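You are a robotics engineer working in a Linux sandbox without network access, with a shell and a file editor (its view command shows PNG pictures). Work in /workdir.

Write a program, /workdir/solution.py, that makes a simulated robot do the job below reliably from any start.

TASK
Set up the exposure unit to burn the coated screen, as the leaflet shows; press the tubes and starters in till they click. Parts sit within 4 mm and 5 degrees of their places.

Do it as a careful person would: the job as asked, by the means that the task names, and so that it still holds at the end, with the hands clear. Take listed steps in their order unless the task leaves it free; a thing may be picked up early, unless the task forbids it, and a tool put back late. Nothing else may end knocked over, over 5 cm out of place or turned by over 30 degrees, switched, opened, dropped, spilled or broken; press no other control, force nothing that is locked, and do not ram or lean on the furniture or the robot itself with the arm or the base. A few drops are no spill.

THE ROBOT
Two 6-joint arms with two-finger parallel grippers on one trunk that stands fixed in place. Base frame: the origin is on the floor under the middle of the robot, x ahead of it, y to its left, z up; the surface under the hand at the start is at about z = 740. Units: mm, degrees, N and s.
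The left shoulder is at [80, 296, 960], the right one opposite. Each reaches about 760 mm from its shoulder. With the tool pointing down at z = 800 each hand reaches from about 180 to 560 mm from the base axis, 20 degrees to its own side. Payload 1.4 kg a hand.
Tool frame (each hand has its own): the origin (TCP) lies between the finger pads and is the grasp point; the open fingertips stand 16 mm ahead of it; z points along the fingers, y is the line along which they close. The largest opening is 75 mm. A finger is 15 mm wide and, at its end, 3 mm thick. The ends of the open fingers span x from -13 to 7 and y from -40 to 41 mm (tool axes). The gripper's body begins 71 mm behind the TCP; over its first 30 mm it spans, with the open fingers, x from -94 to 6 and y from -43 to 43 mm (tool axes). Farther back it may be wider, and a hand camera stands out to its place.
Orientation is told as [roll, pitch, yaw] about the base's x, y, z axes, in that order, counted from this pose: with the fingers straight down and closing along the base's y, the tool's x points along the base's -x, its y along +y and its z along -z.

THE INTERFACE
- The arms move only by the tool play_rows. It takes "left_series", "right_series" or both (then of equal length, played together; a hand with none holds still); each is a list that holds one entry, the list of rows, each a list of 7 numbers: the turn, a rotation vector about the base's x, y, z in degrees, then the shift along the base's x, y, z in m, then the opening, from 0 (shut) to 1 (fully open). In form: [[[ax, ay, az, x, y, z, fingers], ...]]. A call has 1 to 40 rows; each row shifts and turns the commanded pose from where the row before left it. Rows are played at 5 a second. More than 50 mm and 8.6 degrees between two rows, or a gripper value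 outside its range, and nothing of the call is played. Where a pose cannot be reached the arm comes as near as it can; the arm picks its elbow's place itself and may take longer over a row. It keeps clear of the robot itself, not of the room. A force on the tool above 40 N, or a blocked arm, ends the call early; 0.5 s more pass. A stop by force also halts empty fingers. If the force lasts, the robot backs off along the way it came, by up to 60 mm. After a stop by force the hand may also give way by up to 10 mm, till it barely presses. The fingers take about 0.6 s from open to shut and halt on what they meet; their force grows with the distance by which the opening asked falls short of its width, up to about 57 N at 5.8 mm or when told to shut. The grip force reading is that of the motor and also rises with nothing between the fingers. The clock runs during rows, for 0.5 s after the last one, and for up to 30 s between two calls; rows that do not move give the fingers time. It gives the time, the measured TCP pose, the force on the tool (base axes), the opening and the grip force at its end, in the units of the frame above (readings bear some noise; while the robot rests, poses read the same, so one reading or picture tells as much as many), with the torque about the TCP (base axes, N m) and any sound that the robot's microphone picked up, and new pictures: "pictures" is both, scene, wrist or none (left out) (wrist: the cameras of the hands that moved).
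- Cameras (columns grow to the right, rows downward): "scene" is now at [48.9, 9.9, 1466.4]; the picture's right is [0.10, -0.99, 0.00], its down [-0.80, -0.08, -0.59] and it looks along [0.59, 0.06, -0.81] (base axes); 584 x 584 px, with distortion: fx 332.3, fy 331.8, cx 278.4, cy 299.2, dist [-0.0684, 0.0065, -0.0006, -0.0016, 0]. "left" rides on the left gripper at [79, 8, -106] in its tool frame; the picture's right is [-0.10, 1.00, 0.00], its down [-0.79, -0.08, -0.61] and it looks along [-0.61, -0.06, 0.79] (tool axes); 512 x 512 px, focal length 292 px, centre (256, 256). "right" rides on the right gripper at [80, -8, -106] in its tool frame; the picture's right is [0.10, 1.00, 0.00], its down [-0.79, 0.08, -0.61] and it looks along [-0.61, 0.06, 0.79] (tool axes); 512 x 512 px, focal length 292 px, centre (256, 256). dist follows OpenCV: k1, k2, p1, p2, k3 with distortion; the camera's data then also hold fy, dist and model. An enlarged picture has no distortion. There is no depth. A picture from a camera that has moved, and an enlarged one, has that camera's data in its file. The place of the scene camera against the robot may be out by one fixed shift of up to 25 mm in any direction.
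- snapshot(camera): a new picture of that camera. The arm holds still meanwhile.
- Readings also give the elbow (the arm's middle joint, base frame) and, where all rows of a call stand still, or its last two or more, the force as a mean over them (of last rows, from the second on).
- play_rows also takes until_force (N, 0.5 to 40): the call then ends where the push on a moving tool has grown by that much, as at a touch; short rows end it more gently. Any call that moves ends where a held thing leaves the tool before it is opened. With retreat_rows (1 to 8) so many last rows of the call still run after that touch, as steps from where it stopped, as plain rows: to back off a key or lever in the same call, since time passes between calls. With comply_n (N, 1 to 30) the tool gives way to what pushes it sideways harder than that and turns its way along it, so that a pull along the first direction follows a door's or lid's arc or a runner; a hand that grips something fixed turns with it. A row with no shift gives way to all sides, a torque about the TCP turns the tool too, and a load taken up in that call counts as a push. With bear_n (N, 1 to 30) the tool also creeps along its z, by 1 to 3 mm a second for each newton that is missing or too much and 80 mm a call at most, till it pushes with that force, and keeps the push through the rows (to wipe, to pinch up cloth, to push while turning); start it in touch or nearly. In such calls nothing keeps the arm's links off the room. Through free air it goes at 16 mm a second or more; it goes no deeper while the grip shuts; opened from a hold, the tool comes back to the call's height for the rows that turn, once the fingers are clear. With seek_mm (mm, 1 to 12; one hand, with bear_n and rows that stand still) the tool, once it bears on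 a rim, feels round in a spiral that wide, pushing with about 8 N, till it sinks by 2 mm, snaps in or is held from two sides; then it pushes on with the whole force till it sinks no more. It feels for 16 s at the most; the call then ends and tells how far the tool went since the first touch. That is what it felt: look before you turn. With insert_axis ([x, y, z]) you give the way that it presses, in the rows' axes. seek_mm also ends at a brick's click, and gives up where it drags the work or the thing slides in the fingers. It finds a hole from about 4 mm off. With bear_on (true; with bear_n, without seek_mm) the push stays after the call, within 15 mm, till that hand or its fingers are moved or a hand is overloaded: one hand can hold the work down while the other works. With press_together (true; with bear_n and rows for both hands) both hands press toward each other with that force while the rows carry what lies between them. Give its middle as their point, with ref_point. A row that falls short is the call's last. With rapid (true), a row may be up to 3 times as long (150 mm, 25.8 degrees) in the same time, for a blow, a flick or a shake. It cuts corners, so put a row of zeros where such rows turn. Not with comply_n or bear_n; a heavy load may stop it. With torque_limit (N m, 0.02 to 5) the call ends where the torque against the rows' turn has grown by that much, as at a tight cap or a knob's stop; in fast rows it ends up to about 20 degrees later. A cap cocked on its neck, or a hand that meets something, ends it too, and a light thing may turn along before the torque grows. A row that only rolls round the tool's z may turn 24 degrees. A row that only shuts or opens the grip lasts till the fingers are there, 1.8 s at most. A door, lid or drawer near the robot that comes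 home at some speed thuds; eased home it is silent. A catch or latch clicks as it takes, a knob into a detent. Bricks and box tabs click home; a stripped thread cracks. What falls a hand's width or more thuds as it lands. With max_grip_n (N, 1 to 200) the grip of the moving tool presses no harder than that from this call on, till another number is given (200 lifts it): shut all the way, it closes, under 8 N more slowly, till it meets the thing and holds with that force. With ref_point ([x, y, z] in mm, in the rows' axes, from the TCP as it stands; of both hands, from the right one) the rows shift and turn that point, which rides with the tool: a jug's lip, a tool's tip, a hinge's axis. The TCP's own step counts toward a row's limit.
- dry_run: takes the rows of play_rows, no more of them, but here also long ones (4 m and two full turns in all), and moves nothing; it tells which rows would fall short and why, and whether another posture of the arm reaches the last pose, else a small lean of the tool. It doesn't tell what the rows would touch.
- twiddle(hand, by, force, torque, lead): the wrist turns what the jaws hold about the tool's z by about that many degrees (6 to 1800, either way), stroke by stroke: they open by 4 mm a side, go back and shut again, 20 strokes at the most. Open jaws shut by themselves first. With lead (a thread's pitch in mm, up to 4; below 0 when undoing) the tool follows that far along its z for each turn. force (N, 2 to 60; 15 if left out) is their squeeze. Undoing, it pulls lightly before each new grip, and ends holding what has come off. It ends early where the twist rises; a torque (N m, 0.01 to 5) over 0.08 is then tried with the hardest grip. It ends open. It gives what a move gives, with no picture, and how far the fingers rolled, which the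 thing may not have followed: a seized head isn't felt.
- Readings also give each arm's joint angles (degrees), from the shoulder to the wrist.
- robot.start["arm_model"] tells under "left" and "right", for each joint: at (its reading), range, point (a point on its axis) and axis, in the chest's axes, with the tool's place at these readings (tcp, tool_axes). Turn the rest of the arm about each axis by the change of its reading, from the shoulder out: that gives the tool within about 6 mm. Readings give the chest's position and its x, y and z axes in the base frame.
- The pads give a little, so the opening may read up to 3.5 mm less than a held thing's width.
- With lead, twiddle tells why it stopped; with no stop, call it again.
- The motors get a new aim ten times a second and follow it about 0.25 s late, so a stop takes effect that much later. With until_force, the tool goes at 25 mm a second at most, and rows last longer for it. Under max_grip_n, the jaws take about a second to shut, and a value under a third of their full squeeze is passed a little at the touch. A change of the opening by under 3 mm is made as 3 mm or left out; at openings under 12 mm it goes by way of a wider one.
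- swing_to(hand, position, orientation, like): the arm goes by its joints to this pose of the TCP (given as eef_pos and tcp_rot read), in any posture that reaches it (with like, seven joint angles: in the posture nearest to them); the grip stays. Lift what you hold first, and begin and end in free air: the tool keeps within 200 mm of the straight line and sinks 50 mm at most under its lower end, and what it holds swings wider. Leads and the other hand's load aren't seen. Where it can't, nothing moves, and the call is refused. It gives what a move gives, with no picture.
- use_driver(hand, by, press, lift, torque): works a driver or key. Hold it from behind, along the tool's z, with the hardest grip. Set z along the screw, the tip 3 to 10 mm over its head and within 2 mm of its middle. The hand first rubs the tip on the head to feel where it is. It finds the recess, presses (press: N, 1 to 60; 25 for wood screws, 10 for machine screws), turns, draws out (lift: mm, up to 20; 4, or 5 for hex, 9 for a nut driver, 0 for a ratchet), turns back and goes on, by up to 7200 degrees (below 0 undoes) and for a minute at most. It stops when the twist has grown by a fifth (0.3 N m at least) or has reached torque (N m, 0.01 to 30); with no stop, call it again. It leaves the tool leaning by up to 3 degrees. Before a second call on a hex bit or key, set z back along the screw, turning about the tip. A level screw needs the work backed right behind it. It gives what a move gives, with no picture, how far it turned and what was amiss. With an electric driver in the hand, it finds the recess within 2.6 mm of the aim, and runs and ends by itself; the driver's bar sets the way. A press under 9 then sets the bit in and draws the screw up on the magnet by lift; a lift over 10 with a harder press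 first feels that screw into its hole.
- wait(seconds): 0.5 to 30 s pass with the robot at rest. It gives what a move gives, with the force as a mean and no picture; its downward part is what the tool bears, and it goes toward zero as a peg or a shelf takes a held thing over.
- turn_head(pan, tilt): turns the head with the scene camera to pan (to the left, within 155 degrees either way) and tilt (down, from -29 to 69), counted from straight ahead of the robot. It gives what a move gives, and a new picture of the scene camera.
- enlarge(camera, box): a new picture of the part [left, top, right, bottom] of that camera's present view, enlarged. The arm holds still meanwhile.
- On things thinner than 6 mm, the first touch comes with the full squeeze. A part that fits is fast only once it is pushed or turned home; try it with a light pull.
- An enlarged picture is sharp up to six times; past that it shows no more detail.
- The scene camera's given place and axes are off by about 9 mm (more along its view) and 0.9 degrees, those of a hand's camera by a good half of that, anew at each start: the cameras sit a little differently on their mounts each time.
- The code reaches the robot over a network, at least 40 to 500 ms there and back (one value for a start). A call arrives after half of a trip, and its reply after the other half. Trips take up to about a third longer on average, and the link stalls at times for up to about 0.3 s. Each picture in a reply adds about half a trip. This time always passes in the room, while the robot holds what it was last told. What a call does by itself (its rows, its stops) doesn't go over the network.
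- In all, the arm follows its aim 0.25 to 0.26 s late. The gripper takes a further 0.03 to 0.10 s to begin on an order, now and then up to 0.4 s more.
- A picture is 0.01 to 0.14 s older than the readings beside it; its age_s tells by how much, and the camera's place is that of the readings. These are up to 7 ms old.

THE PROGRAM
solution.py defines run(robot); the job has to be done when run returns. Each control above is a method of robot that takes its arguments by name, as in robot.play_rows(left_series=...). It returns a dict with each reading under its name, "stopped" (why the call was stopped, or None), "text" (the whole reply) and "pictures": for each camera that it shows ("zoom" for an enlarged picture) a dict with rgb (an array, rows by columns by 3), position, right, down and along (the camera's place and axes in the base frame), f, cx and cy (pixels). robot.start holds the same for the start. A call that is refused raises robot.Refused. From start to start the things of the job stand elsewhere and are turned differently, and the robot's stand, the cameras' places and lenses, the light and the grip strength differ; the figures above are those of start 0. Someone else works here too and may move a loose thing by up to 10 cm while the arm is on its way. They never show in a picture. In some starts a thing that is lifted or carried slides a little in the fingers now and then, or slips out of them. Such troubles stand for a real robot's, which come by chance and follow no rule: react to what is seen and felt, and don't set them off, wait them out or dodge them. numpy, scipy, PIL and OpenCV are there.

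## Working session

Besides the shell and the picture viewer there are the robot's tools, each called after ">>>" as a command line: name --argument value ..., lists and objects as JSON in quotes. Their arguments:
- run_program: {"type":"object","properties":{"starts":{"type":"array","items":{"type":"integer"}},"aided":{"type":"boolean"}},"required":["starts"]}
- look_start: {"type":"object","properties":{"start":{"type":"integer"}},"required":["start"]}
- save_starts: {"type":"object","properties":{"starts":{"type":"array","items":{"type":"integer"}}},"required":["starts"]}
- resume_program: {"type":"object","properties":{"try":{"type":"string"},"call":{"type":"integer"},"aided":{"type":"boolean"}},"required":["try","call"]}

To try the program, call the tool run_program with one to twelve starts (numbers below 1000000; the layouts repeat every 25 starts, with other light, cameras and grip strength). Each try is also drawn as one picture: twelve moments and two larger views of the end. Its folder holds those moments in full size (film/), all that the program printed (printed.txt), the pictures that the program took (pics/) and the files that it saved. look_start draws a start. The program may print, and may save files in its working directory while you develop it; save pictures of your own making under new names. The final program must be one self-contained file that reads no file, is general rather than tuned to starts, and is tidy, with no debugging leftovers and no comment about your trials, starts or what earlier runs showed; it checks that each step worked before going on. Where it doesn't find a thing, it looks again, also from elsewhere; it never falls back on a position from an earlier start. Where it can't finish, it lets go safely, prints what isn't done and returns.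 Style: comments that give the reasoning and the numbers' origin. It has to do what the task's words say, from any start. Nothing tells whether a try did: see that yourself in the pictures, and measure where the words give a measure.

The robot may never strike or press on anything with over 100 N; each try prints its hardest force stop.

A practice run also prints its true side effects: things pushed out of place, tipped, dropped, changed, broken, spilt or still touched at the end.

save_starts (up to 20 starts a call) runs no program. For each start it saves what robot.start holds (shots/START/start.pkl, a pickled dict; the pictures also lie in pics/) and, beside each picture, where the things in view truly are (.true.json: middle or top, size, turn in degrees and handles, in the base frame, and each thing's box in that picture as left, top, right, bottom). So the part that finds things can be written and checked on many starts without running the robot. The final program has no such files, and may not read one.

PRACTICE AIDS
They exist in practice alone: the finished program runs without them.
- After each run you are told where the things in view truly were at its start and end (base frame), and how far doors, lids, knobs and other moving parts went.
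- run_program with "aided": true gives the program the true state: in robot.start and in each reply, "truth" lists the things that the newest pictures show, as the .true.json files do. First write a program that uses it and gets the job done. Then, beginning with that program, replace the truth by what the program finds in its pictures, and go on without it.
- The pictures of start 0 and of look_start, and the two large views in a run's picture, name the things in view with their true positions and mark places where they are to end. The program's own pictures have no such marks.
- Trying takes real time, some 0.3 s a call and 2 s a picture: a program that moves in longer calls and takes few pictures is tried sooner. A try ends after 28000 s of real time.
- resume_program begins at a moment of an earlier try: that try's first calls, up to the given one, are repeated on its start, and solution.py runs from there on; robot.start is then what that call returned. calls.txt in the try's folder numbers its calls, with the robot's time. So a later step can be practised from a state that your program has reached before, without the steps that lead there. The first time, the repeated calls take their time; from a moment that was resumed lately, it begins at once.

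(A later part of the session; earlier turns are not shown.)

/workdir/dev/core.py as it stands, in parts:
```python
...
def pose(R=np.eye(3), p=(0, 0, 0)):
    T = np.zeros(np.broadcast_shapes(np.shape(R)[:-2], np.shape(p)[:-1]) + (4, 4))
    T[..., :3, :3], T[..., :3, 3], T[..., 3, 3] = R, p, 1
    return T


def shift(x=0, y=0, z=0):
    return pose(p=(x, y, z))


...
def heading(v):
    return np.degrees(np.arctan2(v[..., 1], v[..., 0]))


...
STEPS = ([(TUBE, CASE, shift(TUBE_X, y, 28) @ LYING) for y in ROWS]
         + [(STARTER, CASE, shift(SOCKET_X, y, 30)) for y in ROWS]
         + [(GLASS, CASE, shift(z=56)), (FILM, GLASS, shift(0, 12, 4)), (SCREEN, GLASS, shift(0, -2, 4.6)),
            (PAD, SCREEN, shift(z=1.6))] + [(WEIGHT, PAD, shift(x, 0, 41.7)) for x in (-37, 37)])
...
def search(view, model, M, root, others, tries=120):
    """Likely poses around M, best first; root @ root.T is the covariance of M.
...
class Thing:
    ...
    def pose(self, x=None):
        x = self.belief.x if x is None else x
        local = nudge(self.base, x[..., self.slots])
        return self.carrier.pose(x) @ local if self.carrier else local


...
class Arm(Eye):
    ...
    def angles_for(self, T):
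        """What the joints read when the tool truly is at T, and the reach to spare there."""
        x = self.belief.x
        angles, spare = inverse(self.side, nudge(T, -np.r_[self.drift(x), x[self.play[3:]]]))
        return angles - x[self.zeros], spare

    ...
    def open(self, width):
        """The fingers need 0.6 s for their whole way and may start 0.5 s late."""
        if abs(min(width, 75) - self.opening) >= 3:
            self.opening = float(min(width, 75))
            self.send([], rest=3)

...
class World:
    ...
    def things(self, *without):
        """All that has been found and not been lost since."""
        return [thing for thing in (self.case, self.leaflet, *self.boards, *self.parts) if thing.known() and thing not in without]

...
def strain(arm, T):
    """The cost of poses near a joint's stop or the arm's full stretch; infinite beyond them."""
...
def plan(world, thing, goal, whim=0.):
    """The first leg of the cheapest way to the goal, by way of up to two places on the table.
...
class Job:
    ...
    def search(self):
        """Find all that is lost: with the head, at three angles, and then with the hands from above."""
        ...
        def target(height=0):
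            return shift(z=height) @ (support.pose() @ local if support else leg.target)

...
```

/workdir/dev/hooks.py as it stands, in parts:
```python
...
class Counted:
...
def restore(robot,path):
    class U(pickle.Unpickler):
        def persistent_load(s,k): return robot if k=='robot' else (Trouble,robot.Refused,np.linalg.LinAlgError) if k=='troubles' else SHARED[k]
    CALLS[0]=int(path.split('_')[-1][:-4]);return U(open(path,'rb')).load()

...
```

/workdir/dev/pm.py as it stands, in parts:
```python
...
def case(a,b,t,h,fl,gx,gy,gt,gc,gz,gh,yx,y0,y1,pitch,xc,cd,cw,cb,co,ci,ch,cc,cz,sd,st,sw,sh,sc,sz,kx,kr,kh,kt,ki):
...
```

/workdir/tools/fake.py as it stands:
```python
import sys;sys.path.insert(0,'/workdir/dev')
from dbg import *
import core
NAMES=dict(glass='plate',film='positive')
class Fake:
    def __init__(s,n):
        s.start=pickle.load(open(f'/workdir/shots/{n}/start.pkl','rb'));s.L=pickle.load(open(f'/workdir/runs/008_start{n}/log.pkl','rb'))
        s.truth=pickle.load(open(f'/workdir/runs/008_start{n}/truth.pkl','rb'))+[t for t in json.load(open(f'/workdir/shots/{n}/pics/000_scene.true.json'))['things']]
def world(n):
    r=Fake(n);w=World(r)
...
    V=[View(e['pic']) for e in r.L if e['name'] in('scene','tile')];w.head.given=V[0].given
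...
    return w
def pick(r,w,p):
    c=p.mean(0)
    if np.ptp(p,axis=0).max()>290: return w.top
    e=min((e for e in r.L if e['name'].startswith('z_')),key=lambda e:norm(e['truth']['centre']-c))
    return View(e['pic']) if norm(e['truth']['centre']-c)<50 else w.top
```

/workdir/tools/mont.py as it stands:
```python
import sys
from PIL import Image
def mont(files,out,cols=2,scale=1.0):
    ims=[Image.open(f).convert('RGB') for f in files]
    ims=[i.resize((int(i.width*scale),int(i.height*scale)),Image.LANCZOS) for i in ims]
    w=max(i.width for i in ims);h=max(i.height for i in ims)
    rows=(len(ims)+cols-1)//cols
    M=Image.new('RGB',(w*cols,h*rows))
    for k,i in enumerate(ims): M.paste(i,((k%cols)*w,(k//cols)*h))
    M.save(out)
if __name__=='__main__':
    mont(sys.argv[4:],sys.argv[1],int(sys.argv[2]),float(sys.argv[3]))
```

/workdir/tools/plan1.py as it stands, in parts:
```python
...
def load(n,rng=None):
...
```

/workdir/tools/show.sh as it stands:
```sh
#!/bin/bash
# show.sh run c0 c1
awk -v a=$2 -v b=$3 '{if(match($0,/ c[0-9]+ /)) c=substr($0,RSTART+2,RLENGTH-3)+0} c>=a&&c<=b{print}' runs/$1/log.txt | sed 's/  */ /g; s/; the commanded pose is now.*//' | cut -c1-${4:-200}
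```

```bash
cd /workdir && tools/show.sh 025_start3 111 139 | grep -v '^<<\|^ displ' | sed 's/ t[0-9]* at//' | cut -c1-140; grep -n "^13[0-7]" runs/025_start3/calls.txt | cut -c1-200
```

```text
>> prepare 0 c111 02:31:37
CHECKPOINT 111
>> advance 0 c111 02:31:39
>> carry Leg(left 4.9 last=True lean 30) case c111 02:31:41
>> grip Leg(left 4.9 last=True lean 30) c111 02:31:41
 l c112 [ 302.6 386. 1207.7] lag [-1.4 1.8 -0.1 -0.3 0.1 0. ] F [ 1. -0. 1.] w 26.0
 r c113 [ 298.2 -386.5 1199.3] lag [ 1.6 -0.7 1. 0.1 -0.2 -0.5] F [ 0. 0. -0.] w 75.0
 l c114 [ 392.9 -141.8 816.6] lag [ 1.8 1.3 0.1 -0.2 0. 0. ] F [-0. -1. -0.] w 26.0
 look24 left tube True sc [0.9] n 258 innov [ 0.2 -4.9 2.4 -0.3 -0.1 -0.6] moved [ 0. -2.1 1.6 -0.2 -0. -0.3]
 l c116 [ 397.4 -152.6 790.8] lag [ 0.8 -1.7 2.1 0. -0.1 -0.1] F [-1. 2. 1.] w 26.0
 miss [-0.9 -2.7 1.8 0.2 -0.1 -0.1]
 look25 left tube True sc [0.86] n 270 innov [-1. -1.7 0.5 -0.1 -0.1 -0.2] moved [-0.2 -0.5 0.2 -0.1 -0. -0.1]
 l c118 [ 396.1 -160.8 784.4] lag [ 0.2 -0.7 1.4 0. 0.1 0.1] F [-3. 3. -0.] w 26.0
 miss [-0.6 1.1 -0.7 0. 0.2 0.3]
 l c119 [ 396.1 -161.5 776.8] lag [-0.5 -1.3 1.7 0. -0.1 -0. ] F [-2. 2. 0.] w 26.0
 miss [-0.6 -0.4 0.1 -0. -0.2 -0.1]
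 l c120 [ 397. -165.9 775.5] lag [-2. 1. -1.6 0.3 0.5 -0.1] F [ 1. -0. -0.] w 26.0
 miss [-1.5 2.4 -3.2 0.3 0.6 -0.1]
 l c121 [ 397.2 -166.1 775.5] lag [-2.2 1.2 -1.6 0.3 0.3 -0. ] F [-0. 0. 1.] w 14.4
>> lift c121 02:31:58
 l c122 [ 395. -164.1 787.6] lag [ 1.7 -3.2 11.7 -0.7 -0.7 0.1] F [-6. 5. 0.] w 14.4
 miss [ 2.3 -1.9 9.7 -0.7 -0.7 0.1]
 l c123 [ 398.1 -167.9 811.5] lag [ 0.7 -1.1 7.8 -0.3 -0.3 0.2] F [-1. 0. -1.] w 14.4
 miss [-0.9 2.3 -3.9 0.4 0.4 0.1]
 look26 left tube True sc [0.71, 0.71] n 218 innov [-0.4 -0.3 1.1 0.1 0. 0.1] moved [-0.4 -0.3 1.1 0.1 0. 0.1]
>> lower case c124 02:32:02
 l c125 [587.2 4.9 836.2] lag [ 1.4 3.2 -1.8 0. -0. 0.4] F [-4. 2. -0.] w 14.4
 look27 left case True sc [0.66, 0.66] n 1182 innov [ 4.5 -3.1 1. -0.2 0.1 -0.1] moved [ 2. -1.3 0. -0. -0. -0.1]
 look27 left tube True sc [0.71, 0.8] n 85 innov [ 0.3 1. -0.8 -0.1 -0. 0.2] moved [ 0.1 0.2 -0.2 -0. -0. 0.1]
 l c127 [594.8 5.5 820.2] lag [-1. 4.8 -3.7 0.3 0.8 0.2] F [ 0. -0. -1.] w 14.4
 miss [-2.5 1.7 -1.8 0.2 0.8 -0.2]
 look28 left case True sc [0.67, 0.67] n 1317 innov [ 1.9 0.4 0.9 -0. -0. 0.1] moved [ 0.6 0.1 0. 0. -0. 0. ]
 look28 left tube True sc [0.31, 0.69] n 99 innov [-2.6 1.8 -5.3 0.5 0.3 0. ] moved [-2.7 1.8 -5.3 0.5 0.3 0. ]
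 l c129 [594.3 8. 814.1] lag [1.1 2.8 2.2 0.1 0.1 0.1] F [-8. 5. -0.] w 14.4
 miss [ 2.1 -2. 5.7 -0.1 -0.7 -0.1]
 l c130 [597.9 4.8 819.7] lag [-0.5 4. -1.2 0.2 0.3 0. ] F [-9. 4. 0.] w 14.4
 miss [-1.8 1.2 -3.3 0.1 0.2 -0.1]
 l c131 [589.6 9.8 801.3] lag [ 6.1 0.2 10.9 -0.6 -1.3 -0.1] F [12. -5. -1.] w 14.4
 miss [ 6.6 -3.9 11.5 -0.8 -1.7 -0.1]
 l c132 [600.6 5.4 821.5] lag [ 1.4 0.8 0.1 -0. -0.1 0. ] F [ 8. -4. -0.] w 14.4
 miss [ -5. 0.9 -10.7 0.6 1.2 0.1]
>> feel . c132 02:32:16
 l c133 [596.4 6.1 818.8] lag [-0.1 3.1 0.2 0.4 0.3 0.3] F [-9. 3. -1.] w 14.4
 l c134 [595.7 6.6 817.1] lag [ 0.5 2.6 -0.4 0.3 0.3 0.3] F [-10. 5. -0.] w 14.4
 l c135 [600.7 5. 820.2] lag [-3.1 2.8 -5.2 0.7 1.2 0.3] F [-10. 5. 0.] w 14.4
 l c136 [599.9 5.8 822.7] lag [-2.3 2. -4.9 0.5 0.9 0.3] F [-7. 4. 0.] w 14.4
 l c137 [592.9 10.7 802.7] lag [ 6.1 -4.3 17.7 -0.6 -1.2 0.5] F [ 8. -4. -2.] w 14.4 stopped in row 2 (left hand): the force on the tool pas
!! feel Blocked('the left arm was stopped') 
!! lower Blocked('the left arm was stopped') 
!! carry Blocked('the left arm was stopped') 
!! advance Blocked('the left arm was stopped') 
>> empty_hand c137 02:32:27
 l c138 [599.1 9.7 820.7] lag [-0.1 1.2 -7.1 0.3 0.6 -0.1] F [-0. 0. -1.] w 14.4
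 l c139 [574.4 24. 808.3] lag [ 26.1 -11.9 61.3 -3.7 -7.8 -0.1] F [-3. -1. -2.] w 14.4 left hand out of reach, approached as far as the arm 
!! empty_hand Blocked('the left arm was stopped') 
>> empty_hand c139 02:32:30
130:130 281.5 s play_rows
131:131 282.5 s play_rows
132:132 283.7 s play_rows
133:133 286.1 s play_rows
134:134 288.5 s play_rows
135:135 290.8 s play_rows
136:136 293.2 s play_rows
137:137 294.4 s play_rows
```

```bash
cd /workdir && sed -n 60,124p src/10_geometry.py; cat tools/plan1.py; ls runs/025_start3/ | head -30; cat tools/ed.py
```

```text
    return np.concatenate([A[..., :3, 3] - B[..., :3, 3], angle], -1)


def stride(step):
    """The length of a step as the robot limits its rows, to which 8.6 degrees are as much as 50 mm."""
    return max(norm(step[:3]), norm(step[3:]) * 50 / 8.6)


def heading(v):
    return np.degrees(np.arctan2(v[..., 1], v[..., 0]))


def angle_between(a, b):
    return np.degrees(np.arccos(np.clip((unit(a) * unit(b)).sum(-1), -1, 1)))


def spread(*sigma):
    """A covariance matrix from standard deviations."""
    return np.diag(np.square(np.hstack(sigma), dtype=float))


def turned(cov, R):
    """The covariance of a step, told in other axes."""
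    both = np.kron(np.eye(2), R)
    return both @ cov @ both.T


# ------------------------------------------------------------------------------------------------
# The arms' kinematics, with the lengths and ranges of the robot's arm model. The six angles are
# the turn of the shoulder, the pitch of upper arm, forearm and wrist, the hand's sideways lean
# and its roll; side is 1 for the left arm and -1 for the right.
# ------------------------------------------------------------------------------------------------

DOWN = turn(Y, 180)  # the tool at roll, pitch and yaw 0
UPPER_ARM, FOREARM, WRIST, HAND = 264., np.array([245., 0, 60]), 74., np.array([-44., 0, -166.3])
LOWEST, HIGHEST = np.array([[-148, -88, -88, -178, -88, -118], [148, 118, 75, -2, 88, 118]])


def shoulder(side):
    return np.array([60., 300 * side, 960])


def forward(side, angles):
    """The pose of the TCP."""
    a = np.moveaxis(np.asarray(angles, float), -1, 0)
    return (shift(*shoulder(side)) @ turn(Z, a[0]) @ shift(x=20) @ turn(Y, a[1]) @ shift(z=UPPER_ARM)
            @ turn(Y, a[2]) @ shift(*FOREARM) @ turn(Y, a[3]) @ shift(z=-WRIST) @ turn(X, a[4])
            @ turn(Z, a[5]) @ shift(*HAND) @ DOWN)


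def inverse(side, T):
    """The angles for a pose of the TCP, elbow up, and how many mm of reach are left to spare."""
    R = T[..., :3, :3] @ DOWN[:3, :3]
    w = T[..., :3, 3] - R @ HAND - shoulder(side)
    yaw = np.arctan2(w[..., 1], w[..., 0])
    c, s = np.cos(yaw)[..., None], np.sin(yaw)[..., None]
    out, across = c * R[..., 0, :] + s * R[..., 1, :], c * R[..., 1, :] - s * R[..., 0, :]
    pitch = np.arctan2(out[..., 2], R[..., 2, 2])
    lean, roll = -np.arcsin(np.clip(across[..., 2], -1, 1)), np.arctan2(across[..., 0], across[..., 1])
    x = np.hypot(w[..., 0], w[..., 1]) - 20 + WRIST * np.sin(pitch)
    z = w[..., 2] + WRIST * np.cos(pitch)
    a, b, d = UPPER_ARM, norm(FOREARM), np.hypot(x, z)
    upper = np.arctan2(x, z) - np.arccos(np.clip((a * a + d * d - b * b) / (2 * a * d), -1, 1))
    elbow = np.arccos(np.clip((d * d - a * a - b * b) / (2 * a * b), -1, 1)) - np.arctan2(FOREARM[0], FOREARM[2])
    return np.degrees(np.stack([yaw, upper, elbow, pitch - upper - elbow, lean, roll], -1)), a + b - d
from fake import *
def load(n,rng=None):
    r=Fake(n);w=World(r);x,P,bases,_=pickle.load(open(f'/workdir/dev/w{n}.pkl','rb'));w.belief.x,w.belief.P=x,P
    for t,b in zip((w.case,w.leaflet,*w.boards,*w.parts),bases): t.base=b;t.lost=b is None
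    w.edge=np.mean([b.pose()[0,3] for b in w.boards])-215
    for t in w.parts:   # true centres
        T=t.pose();c=apply(T,[(t.model.corners.min(0)+t.model.corners.max(0))/2])[0]
        C=[u for u in r.truth if u['name'].endswith(NAMES.get(t.kind.name,t.kind.name))];u=min(C,key=lambda u:norm(u['centre']-c))
        if norm(u['centre']-c)<45: t.put(shift(*(np.array(u['centre'])-c))@T,spread([1]*6))
    u=[u for u in r.truth if u['name'].endswith('case')][0];d=np.array(u['centre'])[:2]-w.case.pose()[:2,3]
    for t in (w.case,w.leaflet,*w.boards): t.put(shift(*d)@t.pose(),spread([1]*6))
    if rng is not None: w.case.put(w.case.pose()@turn(Z,rng.uniform(0,360)),spread([1]*6))
    return w
def sim(w):
    o=[];t0=time.time();done=[];h=rehearse(w,w.case.pose(),np.inf);leg=plan_drag(w);o.append('case(%.0f,%.0f,%.0f) %.1f'%(*w.case.pose()[:2,3],heading(w.case.pose()[:3,0]),h))
    if leg: o.append('DRAG%s %.1f'%(gap(leg.target,w.case.pose()).round()[[0,1,5]],leg.cost));w.case.put(leg.target,spread([1]*6))
    for kind,below,local in STEPS:
        sup=next(t for t in w.things() if t.kind is below);s=kind.name[:3]
        for k in range(5):
            legs=[plan(w,t,sup.pose()@local) for t in w.things(*done) if t.kind is kind and (k==0 or t is leg.thing)]
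            leg=min((l for l in legs if l),key=lambda l:l.cost,default=None)
            if leg is None:
                t=[t for t in w.things(*done) if t.kind is kind][0];s+=' NONE(%s)'%''.join('ps'[i] for i,P in enumerate((t.pose(),sup.pose()@local)) if not np.isfinite(grip_costs(w.arms,t.kind,P,w.bodies(t))[0]).any());break
            t=leg.thing;s+=' %s%.0f[%.0f,%.0f]%s'%(leg.arm.name[0],leg.cost,angle_between((t.pose()@leg.hold)[:3,2],-Z),angle_between((leg.target@leg.hold)[:3,2],-Z),'c%.0f'%gap(leg.approach,leg.hold)[5] if leg.opening>leg.width+20 else '')
            t.put(leg.target,spread([1]*6))
            if leg.last: s+='s%.0f'%angle_between((leg.target@leg.hold)[:3,:3]@(-79,0,106),-Z)
            if leg.last: break
        t.put(sup.pose()@local,spread([1]*6));o.append(s);done.append(t)
    return '%.0fs '%(time.time()-t0)+'|'.join(o)
if __name__=='__main__':
  for n in map(int,sys.argv[1:]): print(n,sim(load(n%100,np.random.default_rng(n) if n>=100 else None)),flush=True)
calls.txt
ck_111.pkl
ck_2.pkl
ck_261.pkl
ck_297.pkl
ck_304.pkl
film
film.png
log.txt
ov
pics
printed.txt
solution.py
def sub(f,a,b):
    f='/workdir/'+f;s=open(f).read();assert s.count(a)==1,(f,s.count(a),a);open(f,'w').write(s.replace(a,b))
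def between(f,a,z,b):
    f='/workdir/'+f;s=open(f).read();assert s.count(a)==1,(f,s.count(a),a);i=s.index(a);j=s.index(z,i) if z else len(s);open(f,'w').write(s[:i]+b+s[j:])
```

```bash
cd /workdir/dev && cat > /tmp/a.py <<'E'
import os,sys;sys.path.insert(0,'/workdir/dev');os.chdir('/tmp')
from hooks import *
from fake import Fake
job=restore(Counted(Fake(3)),'/workdir/runs/025_start3/ck_111.pkl');w=job.world
print(w.case.pose()[:3,3].round(),heading(w.case.pose()[:3,0]))
kind,below,local=STEPS[0]
legs=[l for t in w.things() if t.kind is kind and (l:=plan(w,t,w.case.pose()@local))]
leg=min(legs,key=lambda l:l.cost)
for h in (0,17,30,39):
    T=shift(z=h)@leg.target@leg.hold;a,s=leg.arm.angles_for(T);print(h,T[:3,3].round(),a.round(),s.round(1),strain(leg.arm,T))
E
python /tmp/a.py; python - <<'E'
import pickle
s=pickle.load(open('/workdir/shots/3/start.pkl','rb'));print(s['arm_model']['left'])
E
```

```text
{'at': [32.88, 18.94, 0.0, 83.43, 77.41, 89.68, 32.76], 'range': [[-148.0, 173.0], [-88.0, 118.0], [0.0, 0.0], [2.0, 175.0], [-88.0, 88.0], [2.0, 178.0], [-118.0, 118.0]], 'point': [[60.0, 300.0, -40.9], [76.8, 289.1, 0.0], [76.8, 289.1, 0.0], [148.7, 242.6, 249.7], [360.5, 105.7, 255.8], [393.9, 84.1, 182.0], [360.8, 105.3, 146.5]], 'axis': [[0.0, 0.0, -1.0], [0.5429, 0.8398, 0.0], [0.0, 0.0, 0.0], [0.5429, 0.8398, 0.0], [0.5429, 0.8398, 0.0], [0.8398, -0.5429, 0.0038], [-0.0002, 0.0067, 1.0]], 'slides': [False, False, False, False, False, False, False], 'tcp': [316.8, 104.5, 15.5], 'tool_axes': [[-1.0, 0.0022, -0.0002], [0.0022, 1.0, -0.0067], [0.0002, -0.0067, -1.0]]}Traceback (most recent call last):
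  File "/tmp/a.py", line 3, in <module>
    from fake import Fake
ModuleNotFoundError: No module named 'fake'
```

```bash
cd /workdir && ls dev tools | tr '\n' ' '; sed -i "s#sys.path.insert(0,'/workdir/dev')#sys.path[:0]=['/workdir/dev','/workdir/tools']#" /tmp/a.py; python /tmp/a.py
```

```text
dev: __pycache__ armdata.pkl case_cal.pkl core.py dbg.py ex.py exp.py full.py hooks.py kin.py pm.py vis.py w0.pkl w1.pkl w11.pkl w12.pkl w13.pkl w14.pkl w2.pkl w3.pkl w4.pkl w5.pkl w7.pkl w8.pkl  tools: arm1.py arm2.py arm3.py arm4.py board1.py body.py brief.py build.py cal.py cal1.py cal2.py ed.py fake.py film1.py find1.py find2.py fing.py g2.py g3.py g4.py g5.py grain.py grid.py lay.py map.py mont.py plan1.py pushes.py reach.py rect.py rect2.py scores.py show.sh showlog.py snaps.py stiff.py top.py w1.py why.py widths.py Traceback (most recent call last):
  File "/tmp/a.py", line 4, in <module>
    job=restore(Counted(Fake(3)),'/workdir/runs/025_start3/ck_111.pkl');w=job.world
                ~~~~~~~^^^^^^^^^
  File "/workdir/dev/hooks.py", line 8, in __init__
    def __init__(s,r): s._r=r;s.start=r.start;s.Refused=r.Refused
                                                        ^^^^^^^^^
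AttributeError: 'Fake' object has no attribute 'Refused'
```

```bash
cd /workdir && cat tools/fake.py | head -30; sed -i "s#^from fake import Fake#from fake import Fake;Fake.Refused=RuntimeError#" /tmp/a.py; python /tmp/a.py
```

```text
import sys;sys.path.insert(0,'/workdir/dev')
from dbg import *
import core
NAMES=dict(glass='plate',film='positive')
class Fake:
    def __init__(s,n):
        s.start=pickle.load(open(f'/workdir/shots/{n}/start.pkl','rb'));s.L=pickle.load(open(f'/workdir/runs/008_start{n}/log.pkl','rb'))
        s.truth=pickle.load(open(f'/workdir/runs/008_start{n}/truth.pkl','rb'))+[t for t in json.load(open(f'/workdir/shots/{n}/pics/000_scene.true.json'))['things']]
def world(n):
    r=Fake(n);w=World(r)
    for a in w.arms: a.note(dict(r.L[0]['read'],text=''))
    V=[View(e['pic']) for e in r.L if e['name'] in('scene','tile')];w.head.given=V[0].given
    w.top=overhead(V,V[0].given,REGION);w.head.picture=lambda p,m:pick(r,w,p);w.truth=r.truth
    return w
def pick(r,w,p):
    c=p.mean(0)
    if np.ptp(p,axis=0).max()>290: return w.top
    e=min((e for e in r.L if e['name'].startswith('z_')),key=lambda e:norm(e['truth']['centre']-c))
    return View(e['pic']) if norm(e['truth']['centre']-c)<50 else w.top
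[555. -12. 740.] 120.30719912385858
0 [590.  16. 777.] [-26.  70. -47. -52. -17. -29.] 17.5 0.9308732230648327
17 [590.  16. 794.] [-26.  69. -49. -49. -17. -29.] 15.4 1.1101034216782477
30 [590.  16. 807.] [-26.  68. -51. -46. -17. -29.] 13.4 1.3114145540739492
39 [590.  16. 816.] [-26.  68. -52. -45. -17. -29.] 11.8 1.4957121405198144
```

```bash
cd /workdir && (tools/show.sh 025_start3 139 150; echo; tools/show.sh 025_start3 224 256) | grep -v '^<<\|^ displ\|^ miss\|^!!\|look.* case' | sed 's/ t[0-9]* at//; s/left hand out of reach, approached as far as the arm/OOR/; s/stopped in row/STOP/' | cut -c1-135
```

```text
 l c139 [574.4 24. 808.3] lag [ 26.1 -11.9 61.3 -3.7 -7.8 -0.1] F [-3. -1. -2.] w 14.4 OOR can: row 3 (row 3: the arm is stretched; sho
>> empty_hand c139 02:32:30
 l c140 [585.6 19.2 828.4] lag [-5.1 5. -9.2 0.9 2. -0.1] F [ 1. -0. -0.] w 14.4
 l c141 [565.1 28.7 828.4] lag [20.8 -6.6 48.5 -2.7 -6.3 0. ] F [ 2. -1. -0.] w 14.4 STOP 3 (left hand): the force on the tool passed i
>> empty_hand c141 02:32:33
 l c142 [549.2 38.7 804.2] lag [22. -9.8 35.1 -2.8 -6. -0.1] F [ 8. -3. -0.] w 14.4 STOP 4 (left hand): the force on the tool passed it
>> empty_hand c142 02:32:35
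 l c143 [557.2 37.5 824.6] lag [-1.9 1.4 -9.5 0.4 1. -0.1] F [ 4. -2. -0.] w 14.4
>> let_go . c143 02:32:37
 l c144 [554.7 38.3 817.1] lag [ 0.6 0.6 -2. -0. 0.3 -0.2] F [ 6. -4. 0.] w 26.4
 l c145 [539. 49.7 820. ] lag [23.8 -7.6 34.9 -2.7 -6.1 -0.2] F [ 7. -3. 0.] w 26.4 STOP 3 (left hand): the force on the tool passed it
>> inspect case c145 02:32:39
 l c146 [526.3 65.9 807.8] lag [-219. 322.1 406.7 -0.1 -34.4 77.7] F [-18. 7. -6.] w 26.4 OOR can: row 1 (row 1: the arm can't take tha
 l c147 [530.7 64.3 812.8] lag [-223.4 323.7 401.7 -0.5 -33.2 77.6] F [-9. 4. -3.] w 26.4
>> inspect tube c147 02:32:41
 l c148 [542.8 59.7 832. ] lag [-6. 4.8 -8.3 1.2 2.7 -0.2] F [-11. 4. -2.] w 75.0
 l c149 [541.9 43.4 913.2] lag [ -9.2 2.4 -12.6 0.4 3.8 -0.5] F [-3. 1. -1.] w 75.0
 look29 left tube False sc [0.21, 0.19] n 298 innov [-12.3 -4.4 -0.9 -0. 0.2 0.4] moved [0. 0. 0. 0. 0. 0.]

 l c224 [394.4 -61.5 782.1] lag [ -4.8 2.1 -12. 1.1 3.3 0.1] F [ 5. -4. -2.] w 14.4
 l c225 [400.5 -64.9 799.5] lag [ -6.9 2.4 -12.6 1.1 3.3 -0. ] F [-0. 1. -2.] w 14.4
 look43 left tube True sc [0.79, 0.79] n 190 innov [ 0.4 0.2 -0.2 -0.3 -0.2 0.7] moved [ 0.4 0.2 -0.2 -0.3 -0.2 0.6]
>> lower case c226 02:34:37
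 l c227 [586.1 1.9 824. ] lag [-6.7 5.3 -9.6 1.4 3.1 1. ] F [-7. 4. -1.] w 14.4
 look44 left tube True sc [0.64, 0.75] n 82 innov [-0.3 -0.5 1.6 -0. -0. -0.3] moved [-0. -0.2 0.2 0.1 0. -0.1]
 l c229 [582.3 7.3 810.6] lag [-2.5 3.1 -2.1 0.7 1.8 1.3] F [10. -6. -3.] w 14.4
 look45 left tube True sc [0.12, 0.56] n 80 innov [ 3.2 0.3 -0.2 10.3 5.9 -1.1] moved [ 3.2 0.3 -0.1 10.3 5.9 -0.9]
 l c231 [587. 7. 816.1] lag [ -6.9 3.4 -12.6 1. 3.1 0.4] F [10. -5. -1.] w 14.4
 l c232 [587.4 5. 814.1] lag [-11.8 5.7 -23.3 1.9 4.4 0.3] F [ 2. -3. 1.] w 14.4
 l c233 [582. 7.9 799.2] lag [-11.3 5.2 -22. 1.6 4.6 0.2] F [-0. 1. 0.] w 14.4
 l c234 [582.6 8.1 798.9] lag [-11.4 4.4 -22.6 1.6 4.7 0.3] F [-1. -1. 0.] w 14.4
 l c235 [584.1 7.3 795. ] lag [-12.9 5.2 -23.7 1.7 5. 0.3] F [ 3. -2. 0.] w 14.4
 l c236 [584.3 8. 794.2] lag [-13.1 4.6 -27.9 1.6 4.9 0.2] F [-0. -1. 3.] w 14.4
 l c237 [584.3 7.9 793.8] lag [-13.1 4.7 -32.6 1.6 4.9 0.2] F [-1. -0. 5.] w 14.4
>> feel . c237 02:34:56
 l c238 [583. 6.7 793.9] lag [-19.5 9.3 -36.3 3. 7.2 0.4] F [-2. 2. 4.] w 14.4
 l c239 [583.4 7.1 793.7] lag [-19.9 8.9 -36.1 2.9 7.1 0.3] F [-3. 1. 3.] w 14.4
 l c240 [582.9 6.9 793.5] lag [-18. 7.7 -36.1 2.8 6.8 0.4] F [-3. 2. 3.] w 14.4
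 l c241 [583.3 7.6 792.9] lag [-18.4 7. -35.6 2.5 6.6 0.4] F [-4. 2. 4.] w 14.4
 l c242 [583.1 6.4 792.5] lag [-16.8 6.8 -35.8 2.2 6.3 0.4] F [-7. 5. 4.] w 14.4
 l c243 [583.6 7.4 792.7] lag [-17.3 5.8 -36.3 2.2 6.5 0.3] F [-4. 2. 4.] w 14.4
 l c244 [583.8 6.6 792.4] lag [-16.1 5.2 -35.9 2. 6.1 0.4] F [-5. 3. 4.] w 14.4
 l c245 [584.4 7.3 792.5] lag [-16.7 4.5 -36.2 1.8 6. 0.2] F [ 1. -1. 4.] w 14.4
>> press . c245 02:35:20
 l c246 [584.7 7.3 785.6] lag [-42.6 20.9 -66.6 4.7 11.7 0.8] F [ 5. -4. 9.] w 14.6
 push 6 miss [-2.2 0.1 -4.1 -0.6 -0.1 0.5]
 l c247 [581.3 10.6 810.1] lag [-10. 1.9 -11.1 1.1 4. 0.9] F [ 7. -4. -1.] w 14.6
 look46 left tube True sc [0.42, 0.73] n 91 innov [-2. -1.9 -4.4 -3.2 -1.8 1.7] moved [-2.1 -1.8 -4.3 -3. -2. 1.7]
 l c249 [582. 11.4 818.1] lag [ -9. 3.6 -20.3 2.1 3.8 0.3] F [-8. 4. 0.] w 14.6
 look47 left tube True sc [0.7, 0.72] n 87 innov [-0.4 0.1 1.5 -0.1 -0. 0.1] moved [-0.3 0.3 0.3 0.5 0.3 0. ]
 l c251 [584. 9.5 814.9] lag [ -8.9 3.9 -19.9 2. 3.8 0.3] F [ 5. -2. 0.] w 14.6
 l c252 [583.8 9.4 807.1] lag [ -8.7 4.4 -20.7 1.9 3.7 0.4] F [ 2. -1. 0.] w 14.6
 l c253 [585.4 9.7 802.5] lag [-10.3 4.1 -21.2 2.1 4. 0.4] F [ 7. -5. -0.] w 14.6
 l c254 [585.2 9.1 797.2] lag [-10.1 4.7 -21. 2. 3.9 0.4] F [-2. 2. 1.] w 14.6
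 l c255 [585.5 9.3 792.3] lag [-10.4 4.5 -21.2 2. 3.9 0.4] F [ 0. -0. 1.] w 14.6
 l c256 [585.5 8.3 790.6] lag [-10.4 5.5 -24.5 2.2 4. 0.5] F [0. 0. 2.] w 14.6
>> feel . c256 02:35:35
>> press . c256 02:35:35
```

```bash
cd /workdir && grep -h " c13[79] \| c14[1256] " runs/025_start3/log.txt | grep '^ *l' | cut -c100-700; grep -h "out of reach" runs/025_start7/log.txt | cut -c1-600;  ls runs/025_start3/film; grep "^1\(37\|39\|45\|46\|47\|49\) " runs/025_start3/calls.txt
```

```text
topped in row 2 (left hand): the force on the tool passed its limit at 40 N (the readings are from after the stop); the commanded pose is now the measured one
14.4 left hand out of reach, approached as far as the arm can: row 3 (row 3: the arm is stretched; short by 10.0 mm and 0.0 degrees) stopped in row 3 (left hand): the force on the tool passed its limit at 40 N (the readings are from after the stop); the commanded pose is now the measured one
topped in row 3 (left hand): the force on the tool passed its limit at 40 N (the readings are from after the stop); the commanded pose is now the measured one
topped in row 4 (left hand): the force on the tool passed its limit at 40 N (the readings are from after the stop); the commanded pose is now the measured one
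topped in row 3 (left hand): the force on the tool passed its limit at 40 N (the readings are from after the stop); the commanded pose is now the measured one
  -6.] w 26.4 left hand out of reach, approached as far as the arm can: row 1 (row 1: the arm can't take that pose from this posture; short by 13.0 mm and 1.0 degrees)
    r c609 t986 at [ 320.8 -386.5 1200.8] lag [-10.6   3.7  23.3   3.3  -5.4  -5.5] F [-1. -1. -3.] w 23.6 right hand out of reach, approached as far as the arm can: row 24 (row 24: joint 4 at its end (1 is at the shoulder); short by 20.0 mm and 7.0 degrees)
    l c613 t990 at [ 293.1  383.4 1230.8] lag [-9.  -4.5 24.8 -0.   0.2  0.2] F [ 0. -0. -0.] w 25.8 left hand out of reach, approached as far as the arm can: row 1 (row 1: joint 4 at its end (1 is at the shoulder); short by 11.0 mm and 0.0 degrees)
00_0s.png
01_29s.png
02_55s.png
03_87s.png
04_119s.png
05_150s.png
06_193s.png
07_251s.png
08_311s.png
09_369s.png
10_463s.png
11_576s.png
137 294.4 s play_rows
139 297.4 s play_rows
145 307.1 s play_rows
146 308.1 s play_rows
147 309.2 s play_rows
149 315.2 s play_rows
```

```bash
cd /workdir && python tools/mont.py v/a.png 3 0.8 runs/025_start3/film/08_311s.png runs/025_start3/ov/{027,028,029,044,045}.jpg
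```

```text
(no output)
```

View /workdir/v/a.png

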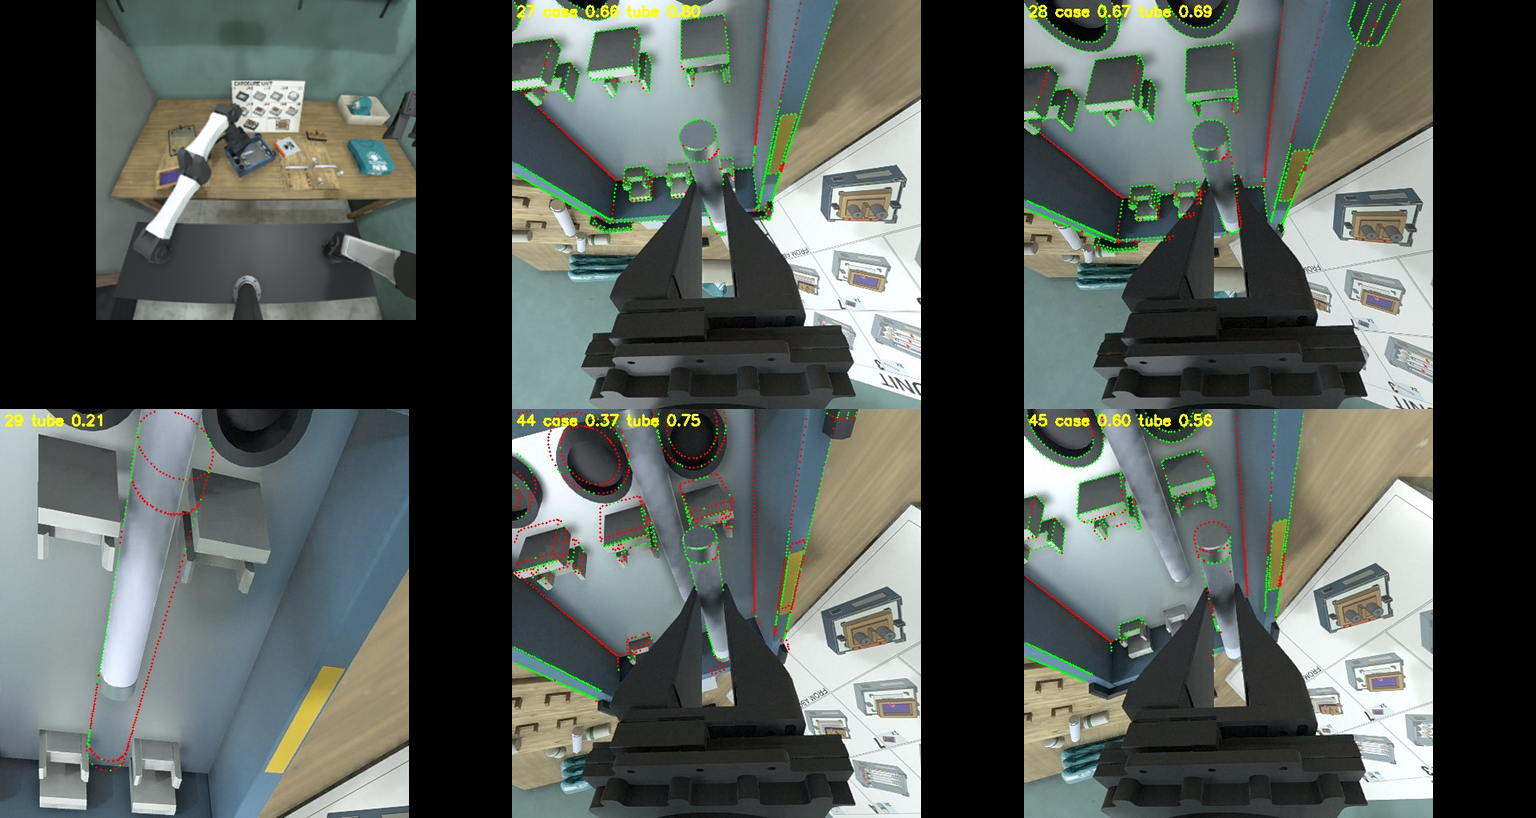

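```bash
cd /workdir && cat > solution.py <<'E'
import numpy as np
def run(robot):
    def show(n,r): print(n,r['left_eef_pos'],r['left_tcp_rot'],r['left_joint angles'],r['left_force'],r['left_elbow'],(r['stopped'] or '')[:30],'OOR' if 'out of reach' in r['text'] else '')
    show('s',robot.start)
    for dz in (0,0,-3,-3,0,0,-3,0,0,3,3,3,3,0):
        show(dz,robot.play_rows(left_series=[[[0,0,0,0,0,dz/1000,0]]]))
E
```

```text
(no output)
```

>>> resume_program --try "025_start3" --call 130

```text
start 3: the program ran to its end; ended at 296 s after 14 calls; force stops 0; side effects: uv tube is still touched; picture: runs/026_start3/film.png
truly, at the start (base frame, mm): exposure case middle [573.0, -12.0, 772.0], turned 97.0 degrees; glass plate middle [677.0, 404.0, 764.0], turned -161.0 degrees; film positive middle [627.0, -237.0, 755.0], turned 27.0 degrees; coated screen middle [411.0, 399.0, 759.0], turned 108.0 degrees; pressure pad middle [714.0, -438.0, 770.0], turned -96.0 degrees; steel weight middle [400.0, 259.0, 767.0], turned -124.0 degrees; steel weight middle [550.0, 223.0, 767.0], turned 141.0 degrees; lamp tube middle [485.0, -434.0, 757.0], turned -93.0 degrees; lamp starter middle [520.0, -380.0, 759.0], turned 110.0 degrees; lamp tube middle [405.0, -180.0, 756.0], turned 89.0 degrees; lamp starter middle [392.0, -381.0, 759.0], turned -88.0 degrees; lamp tube middle [475.0, -270.0, 761.0], turned -89.0 degrees; lamp starter middle [445.0, -511.0, 750.0], turned -158.0 degrees; lamp board middle [521.0, -334.0, 750.0], turned -89.0 degrees; glass board middle [533.0, 344.0, 744.0], turned -91.0 degrees; folded teal t-shirt middle [555.0, -729.0, 792.0], turned -90.0 degrees
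truly, at the end (base frame, mm): exposure case middle [554.0, -11.0, 772.0], turned 120.0 degrees; glass plate middle [677.0, 404.0, 764.0], turned -161.0 degrees; film positive middle [627.0, -237.0, 755.0], turned 27.0 degrees; coated screen middle [411.0, 399.0, 759.0], turned 108.0 degrees; pressure pad middle [714.0, -438.0, 770.0], turned -96.0 degrees; steel weight middle [400.0, 259.0, 767.0], turned -124.0 degrees; steel weight middle [550.0, 223.0, 767.0], turned 141.0 degrees; lamp tube middle [485.0, -434.0, 757.0], turned -93.0 degrees; lamp starter middle [520.0, -380.0, 759.0], turned 110.0 degrees; lamp tube middle [603.0, -6.0, 800.0], turned 120.0 degrees; lamp starter middle [392.0, -381.0, 759.0], turned -88.0 degrees; lamp tube middle [475.0, -270.0, 761.0], turned -89.0 degrees; lamp starter middle [445.0, -511.0, 750.0], turned -158.0 degrees; exposure leaflet middle [846.0, -119.0, 873.0], turned -88.0 degrees; glass board middle [533.0, 344.0, 744.0], turned -91.0 degrees; lamp board middle [521.0, -334.0, 750.0], turned -89.0 degrees
s [597.6, 4.7, 819.9] [1.0, -34.8, -59.8] [25.9, 73.3, 0.0, 28.4, 47.8, 72.3, -28.7] [-9.4, 4.0, -0.1] [304.9, 181.0, 1036.0]  
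0 [596.1, 5.9, 816.9] [0.6, -34.3, -59.6] [25.9, 73.2, 0.0, 28.9, 47.9, 72.3, -28.7] [-7.5, 3.3, -0.3] [304.9, 181.0, 1036.0]  
0 [596.2, 5.9, 817.0] [0.7, -34.4, -59.6] [25.9, 73.2, 0.0, 28.9, 47.9, 72.3, -28.7] [-7.8, 3.2, -0.3] [304.9, 181.0, 1036.0]  
-3 [597.3, 6.0, 814.4] [0.7, -34.4, -59.6] [25.8, 73.8, 0.0, 28.5, 47.8, 72.3, -28.8] [1.4, -0.5, 0.3] [306.0, 181.2, 1033.9]  
-3 [594.0, 7.3, 805.0] [0.1, -33.7, -59.3] [25.9, 73.5, 0.0, 30.8, 46.5, 72.3, -28.7] [8.1, -4.7, -0.5] [306.0, 180.9, 1035.0]  
0 [593.9, 7.4, 804.7] [0.1, -33.7, -59.3] [25.9, 73.6, 0.0, 30.8, 46.5, 72.3, -28.7] [7.4, -3.6, 0.6] [306.0, 180.9, 1035.0]  
0 [593.8, 7.4, 804.7] [0.1, -33.7, -59.3] [25.9, 73.6, 0.0, 30.8, 46.5, 72.3, -28.8] [6.7, -3.2, -0.4] [306.0, 180.9, 1035.0]  
-3 [595.0, 7.2, 803.2] [0.3, -33.8, -59.3] [25.8, 73.7, 0.0, 30.9, 46.1, 72.3, -28.8] [8.2, -4.7, 1.4] [306.0, 181.3, 1034.1]  
0 [595.0, 7.2, 803.4] [0.3, -33.8, -59.3] [25.8, 73.7, 0.0, 30.9, 46.1, 72.3, -28.8] [9.9, -5.0, 0.8] [306.0, 181.3, 1034.1]  
0 [594.9, 7.2, 803.4] [0.3, -33.8, -59.3] [25.8, 73.7, 0.0, 30.9, 46.0, 72.3, -28.8] [9.2, -3.9, 0.9] [306.0, 181.3, 1034.1]  
3 [595.1, 4.9, 810.7] [0.6, -34.3, -59.7] [26.0, 73.1, 0.0, 30.5, 46.4, 72.3, -28.7] [7.3, -2.7, -1.7] [304.9, 179.7, 1037.0]  
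3 [595.5, 6.8, 813.0] [0.5, -34.2, -59.5] [25.9, 73.2, 0.0, 29.9, 47.2, 72.3, -28.8] [-8.9, 4.4, -1.4] [305.1, 181.0, 1036.0]  
3 [597.1, 7.4, 817.9] [0.8, -34.4, -59.6] [25.7, 73.3, 0.0, 28.6, 48.1, 72.3, -28.9] [-6.0, 3.0, 0.4] [306.0, 181.9, 1036.0]  
3 [597.4, 6.4, 821.8] [0.8, -34.5, -59.7] [25.8, 73.8, 0.0, 26.7, 49.4, 72.3, -28.9] [7.0, -3.6, -0.9] [305.7, 181.1, 1034.0]  
0 [597.5, 6.4, 821.4] [0.8, -34.4, -59.7] [25.8, 73.9, 0.0, 26.6, 49.4, 72.3, -28.9] [0.7, -0.9, 0.2] [305.9, 181.0, 1033.2]
```

```bash
cd /workdir && cat > tools/slides.py <<'E'
import sys,re,numpy as np
for f in sys.argv[1:]:
    held=None;kind=None;ing=False;o=[];c=0
    for l in open(f+'/log.txt'):
        p=l.split()
        if not p: continue
        m=re.search(r' c(\d+) ',l)
        if m: c=int(m.group(1))
        if p[0]=='>>' and p[1]=='grip': ing=True;kind=None
        if ing and p[0].startswith('look') and not kind: kind=p[2];ing=False
        if p[0]=='>>' and p[1]=='lift': held=kind;n=0
        if p[0]=='>>' and p[1]=='let_go': held=None
        if held and p[0].startswith('look') and p[2]==held:
            v=np.array(re.findall(r'-?\d+\.\d*',l[l.index('moved'):]),float);n+=1
            if p[3]=='False': o.append(f'c{c}:{held[:3]}#{n}?')
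            elif np.linalg.norm(v[:3])>3.5 or np.linalg.norm(v[3:])>5: o.append(f'c{c}:{held[:3]}#{n} {np.linalg.norm(v[:3]):.0f}mm/{np.linalg.norm(v[3:]):.0f}d')
        if 'left the tool' in l: o.append(f'c{c}:{held} OUT')
    print(f[5:],', '.join(o))
E
python tools/slides.py runs/016* runs/017* runs/025*
```

```text
016_start0 c182:sta#2 2mm/8d, c307:sta#1?, c309:sta#2 1mm/6d, c372:sta#1?, c375:sta#2 3mm/6d, c426:gla#2 12mm/1d, c450:fil#1 7mm/1d
016_start5 c241:sta#3?, c320:sta#1?, c322:sta#2?, c348:sta#1?, c547:wei#3?, c598:wei#1?
017_start1 c162:sta#1?, c164:sta#2 7mm/9d, c216:sta#2?, c455:gla#2 6mm/4d, c592:weight OUT, c592:weight OUT, c592:weight OUT, c592:weight OUT
017_start2 c291:sta#3?, c350:sta#1?, c353:sta#2 4mm/4d, c403:gla#2 7mm/1d, c428:fil#1 5mm/1d, c430:fil#2 6mm/7d
017_start3 c207:sta#1 5mm/2d, c519:sta#4?, c606:sta#4?, c657:sta#4?, c667:sta#6?, c748:sta#3?, c825:sta#3?
017_start4 c168:sta#1?, c170:sta#2 6mm/8d, c365:gla#2 4mm/0d
017_start7 
017_start8 c207:sta#1 1mm/6d, c209:sta#2?, c238:sta#1?, c240:sta#2 4mm/5d, c310:sta#1?, c313:sta#2 6mm/8d
025_start11 c549:sta#1?
025_start12 c347:sta#2 4mm/3d
025_start13 c173:sta#2 6mm/7d, c383:fil#1 11mm/13d, c385:film OUT
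025_start14 c202:sta#1?, c355:sta#1?, c358:sta#2 7mm/6d
025_start3 c127:tub#3 6mm/1d, c229:tub#3 3mm/12d, c247:tub#4 5mm/4d
025_start7 c422:sta#2 4mm/1d, c523:gla#2 4mm/0d
```

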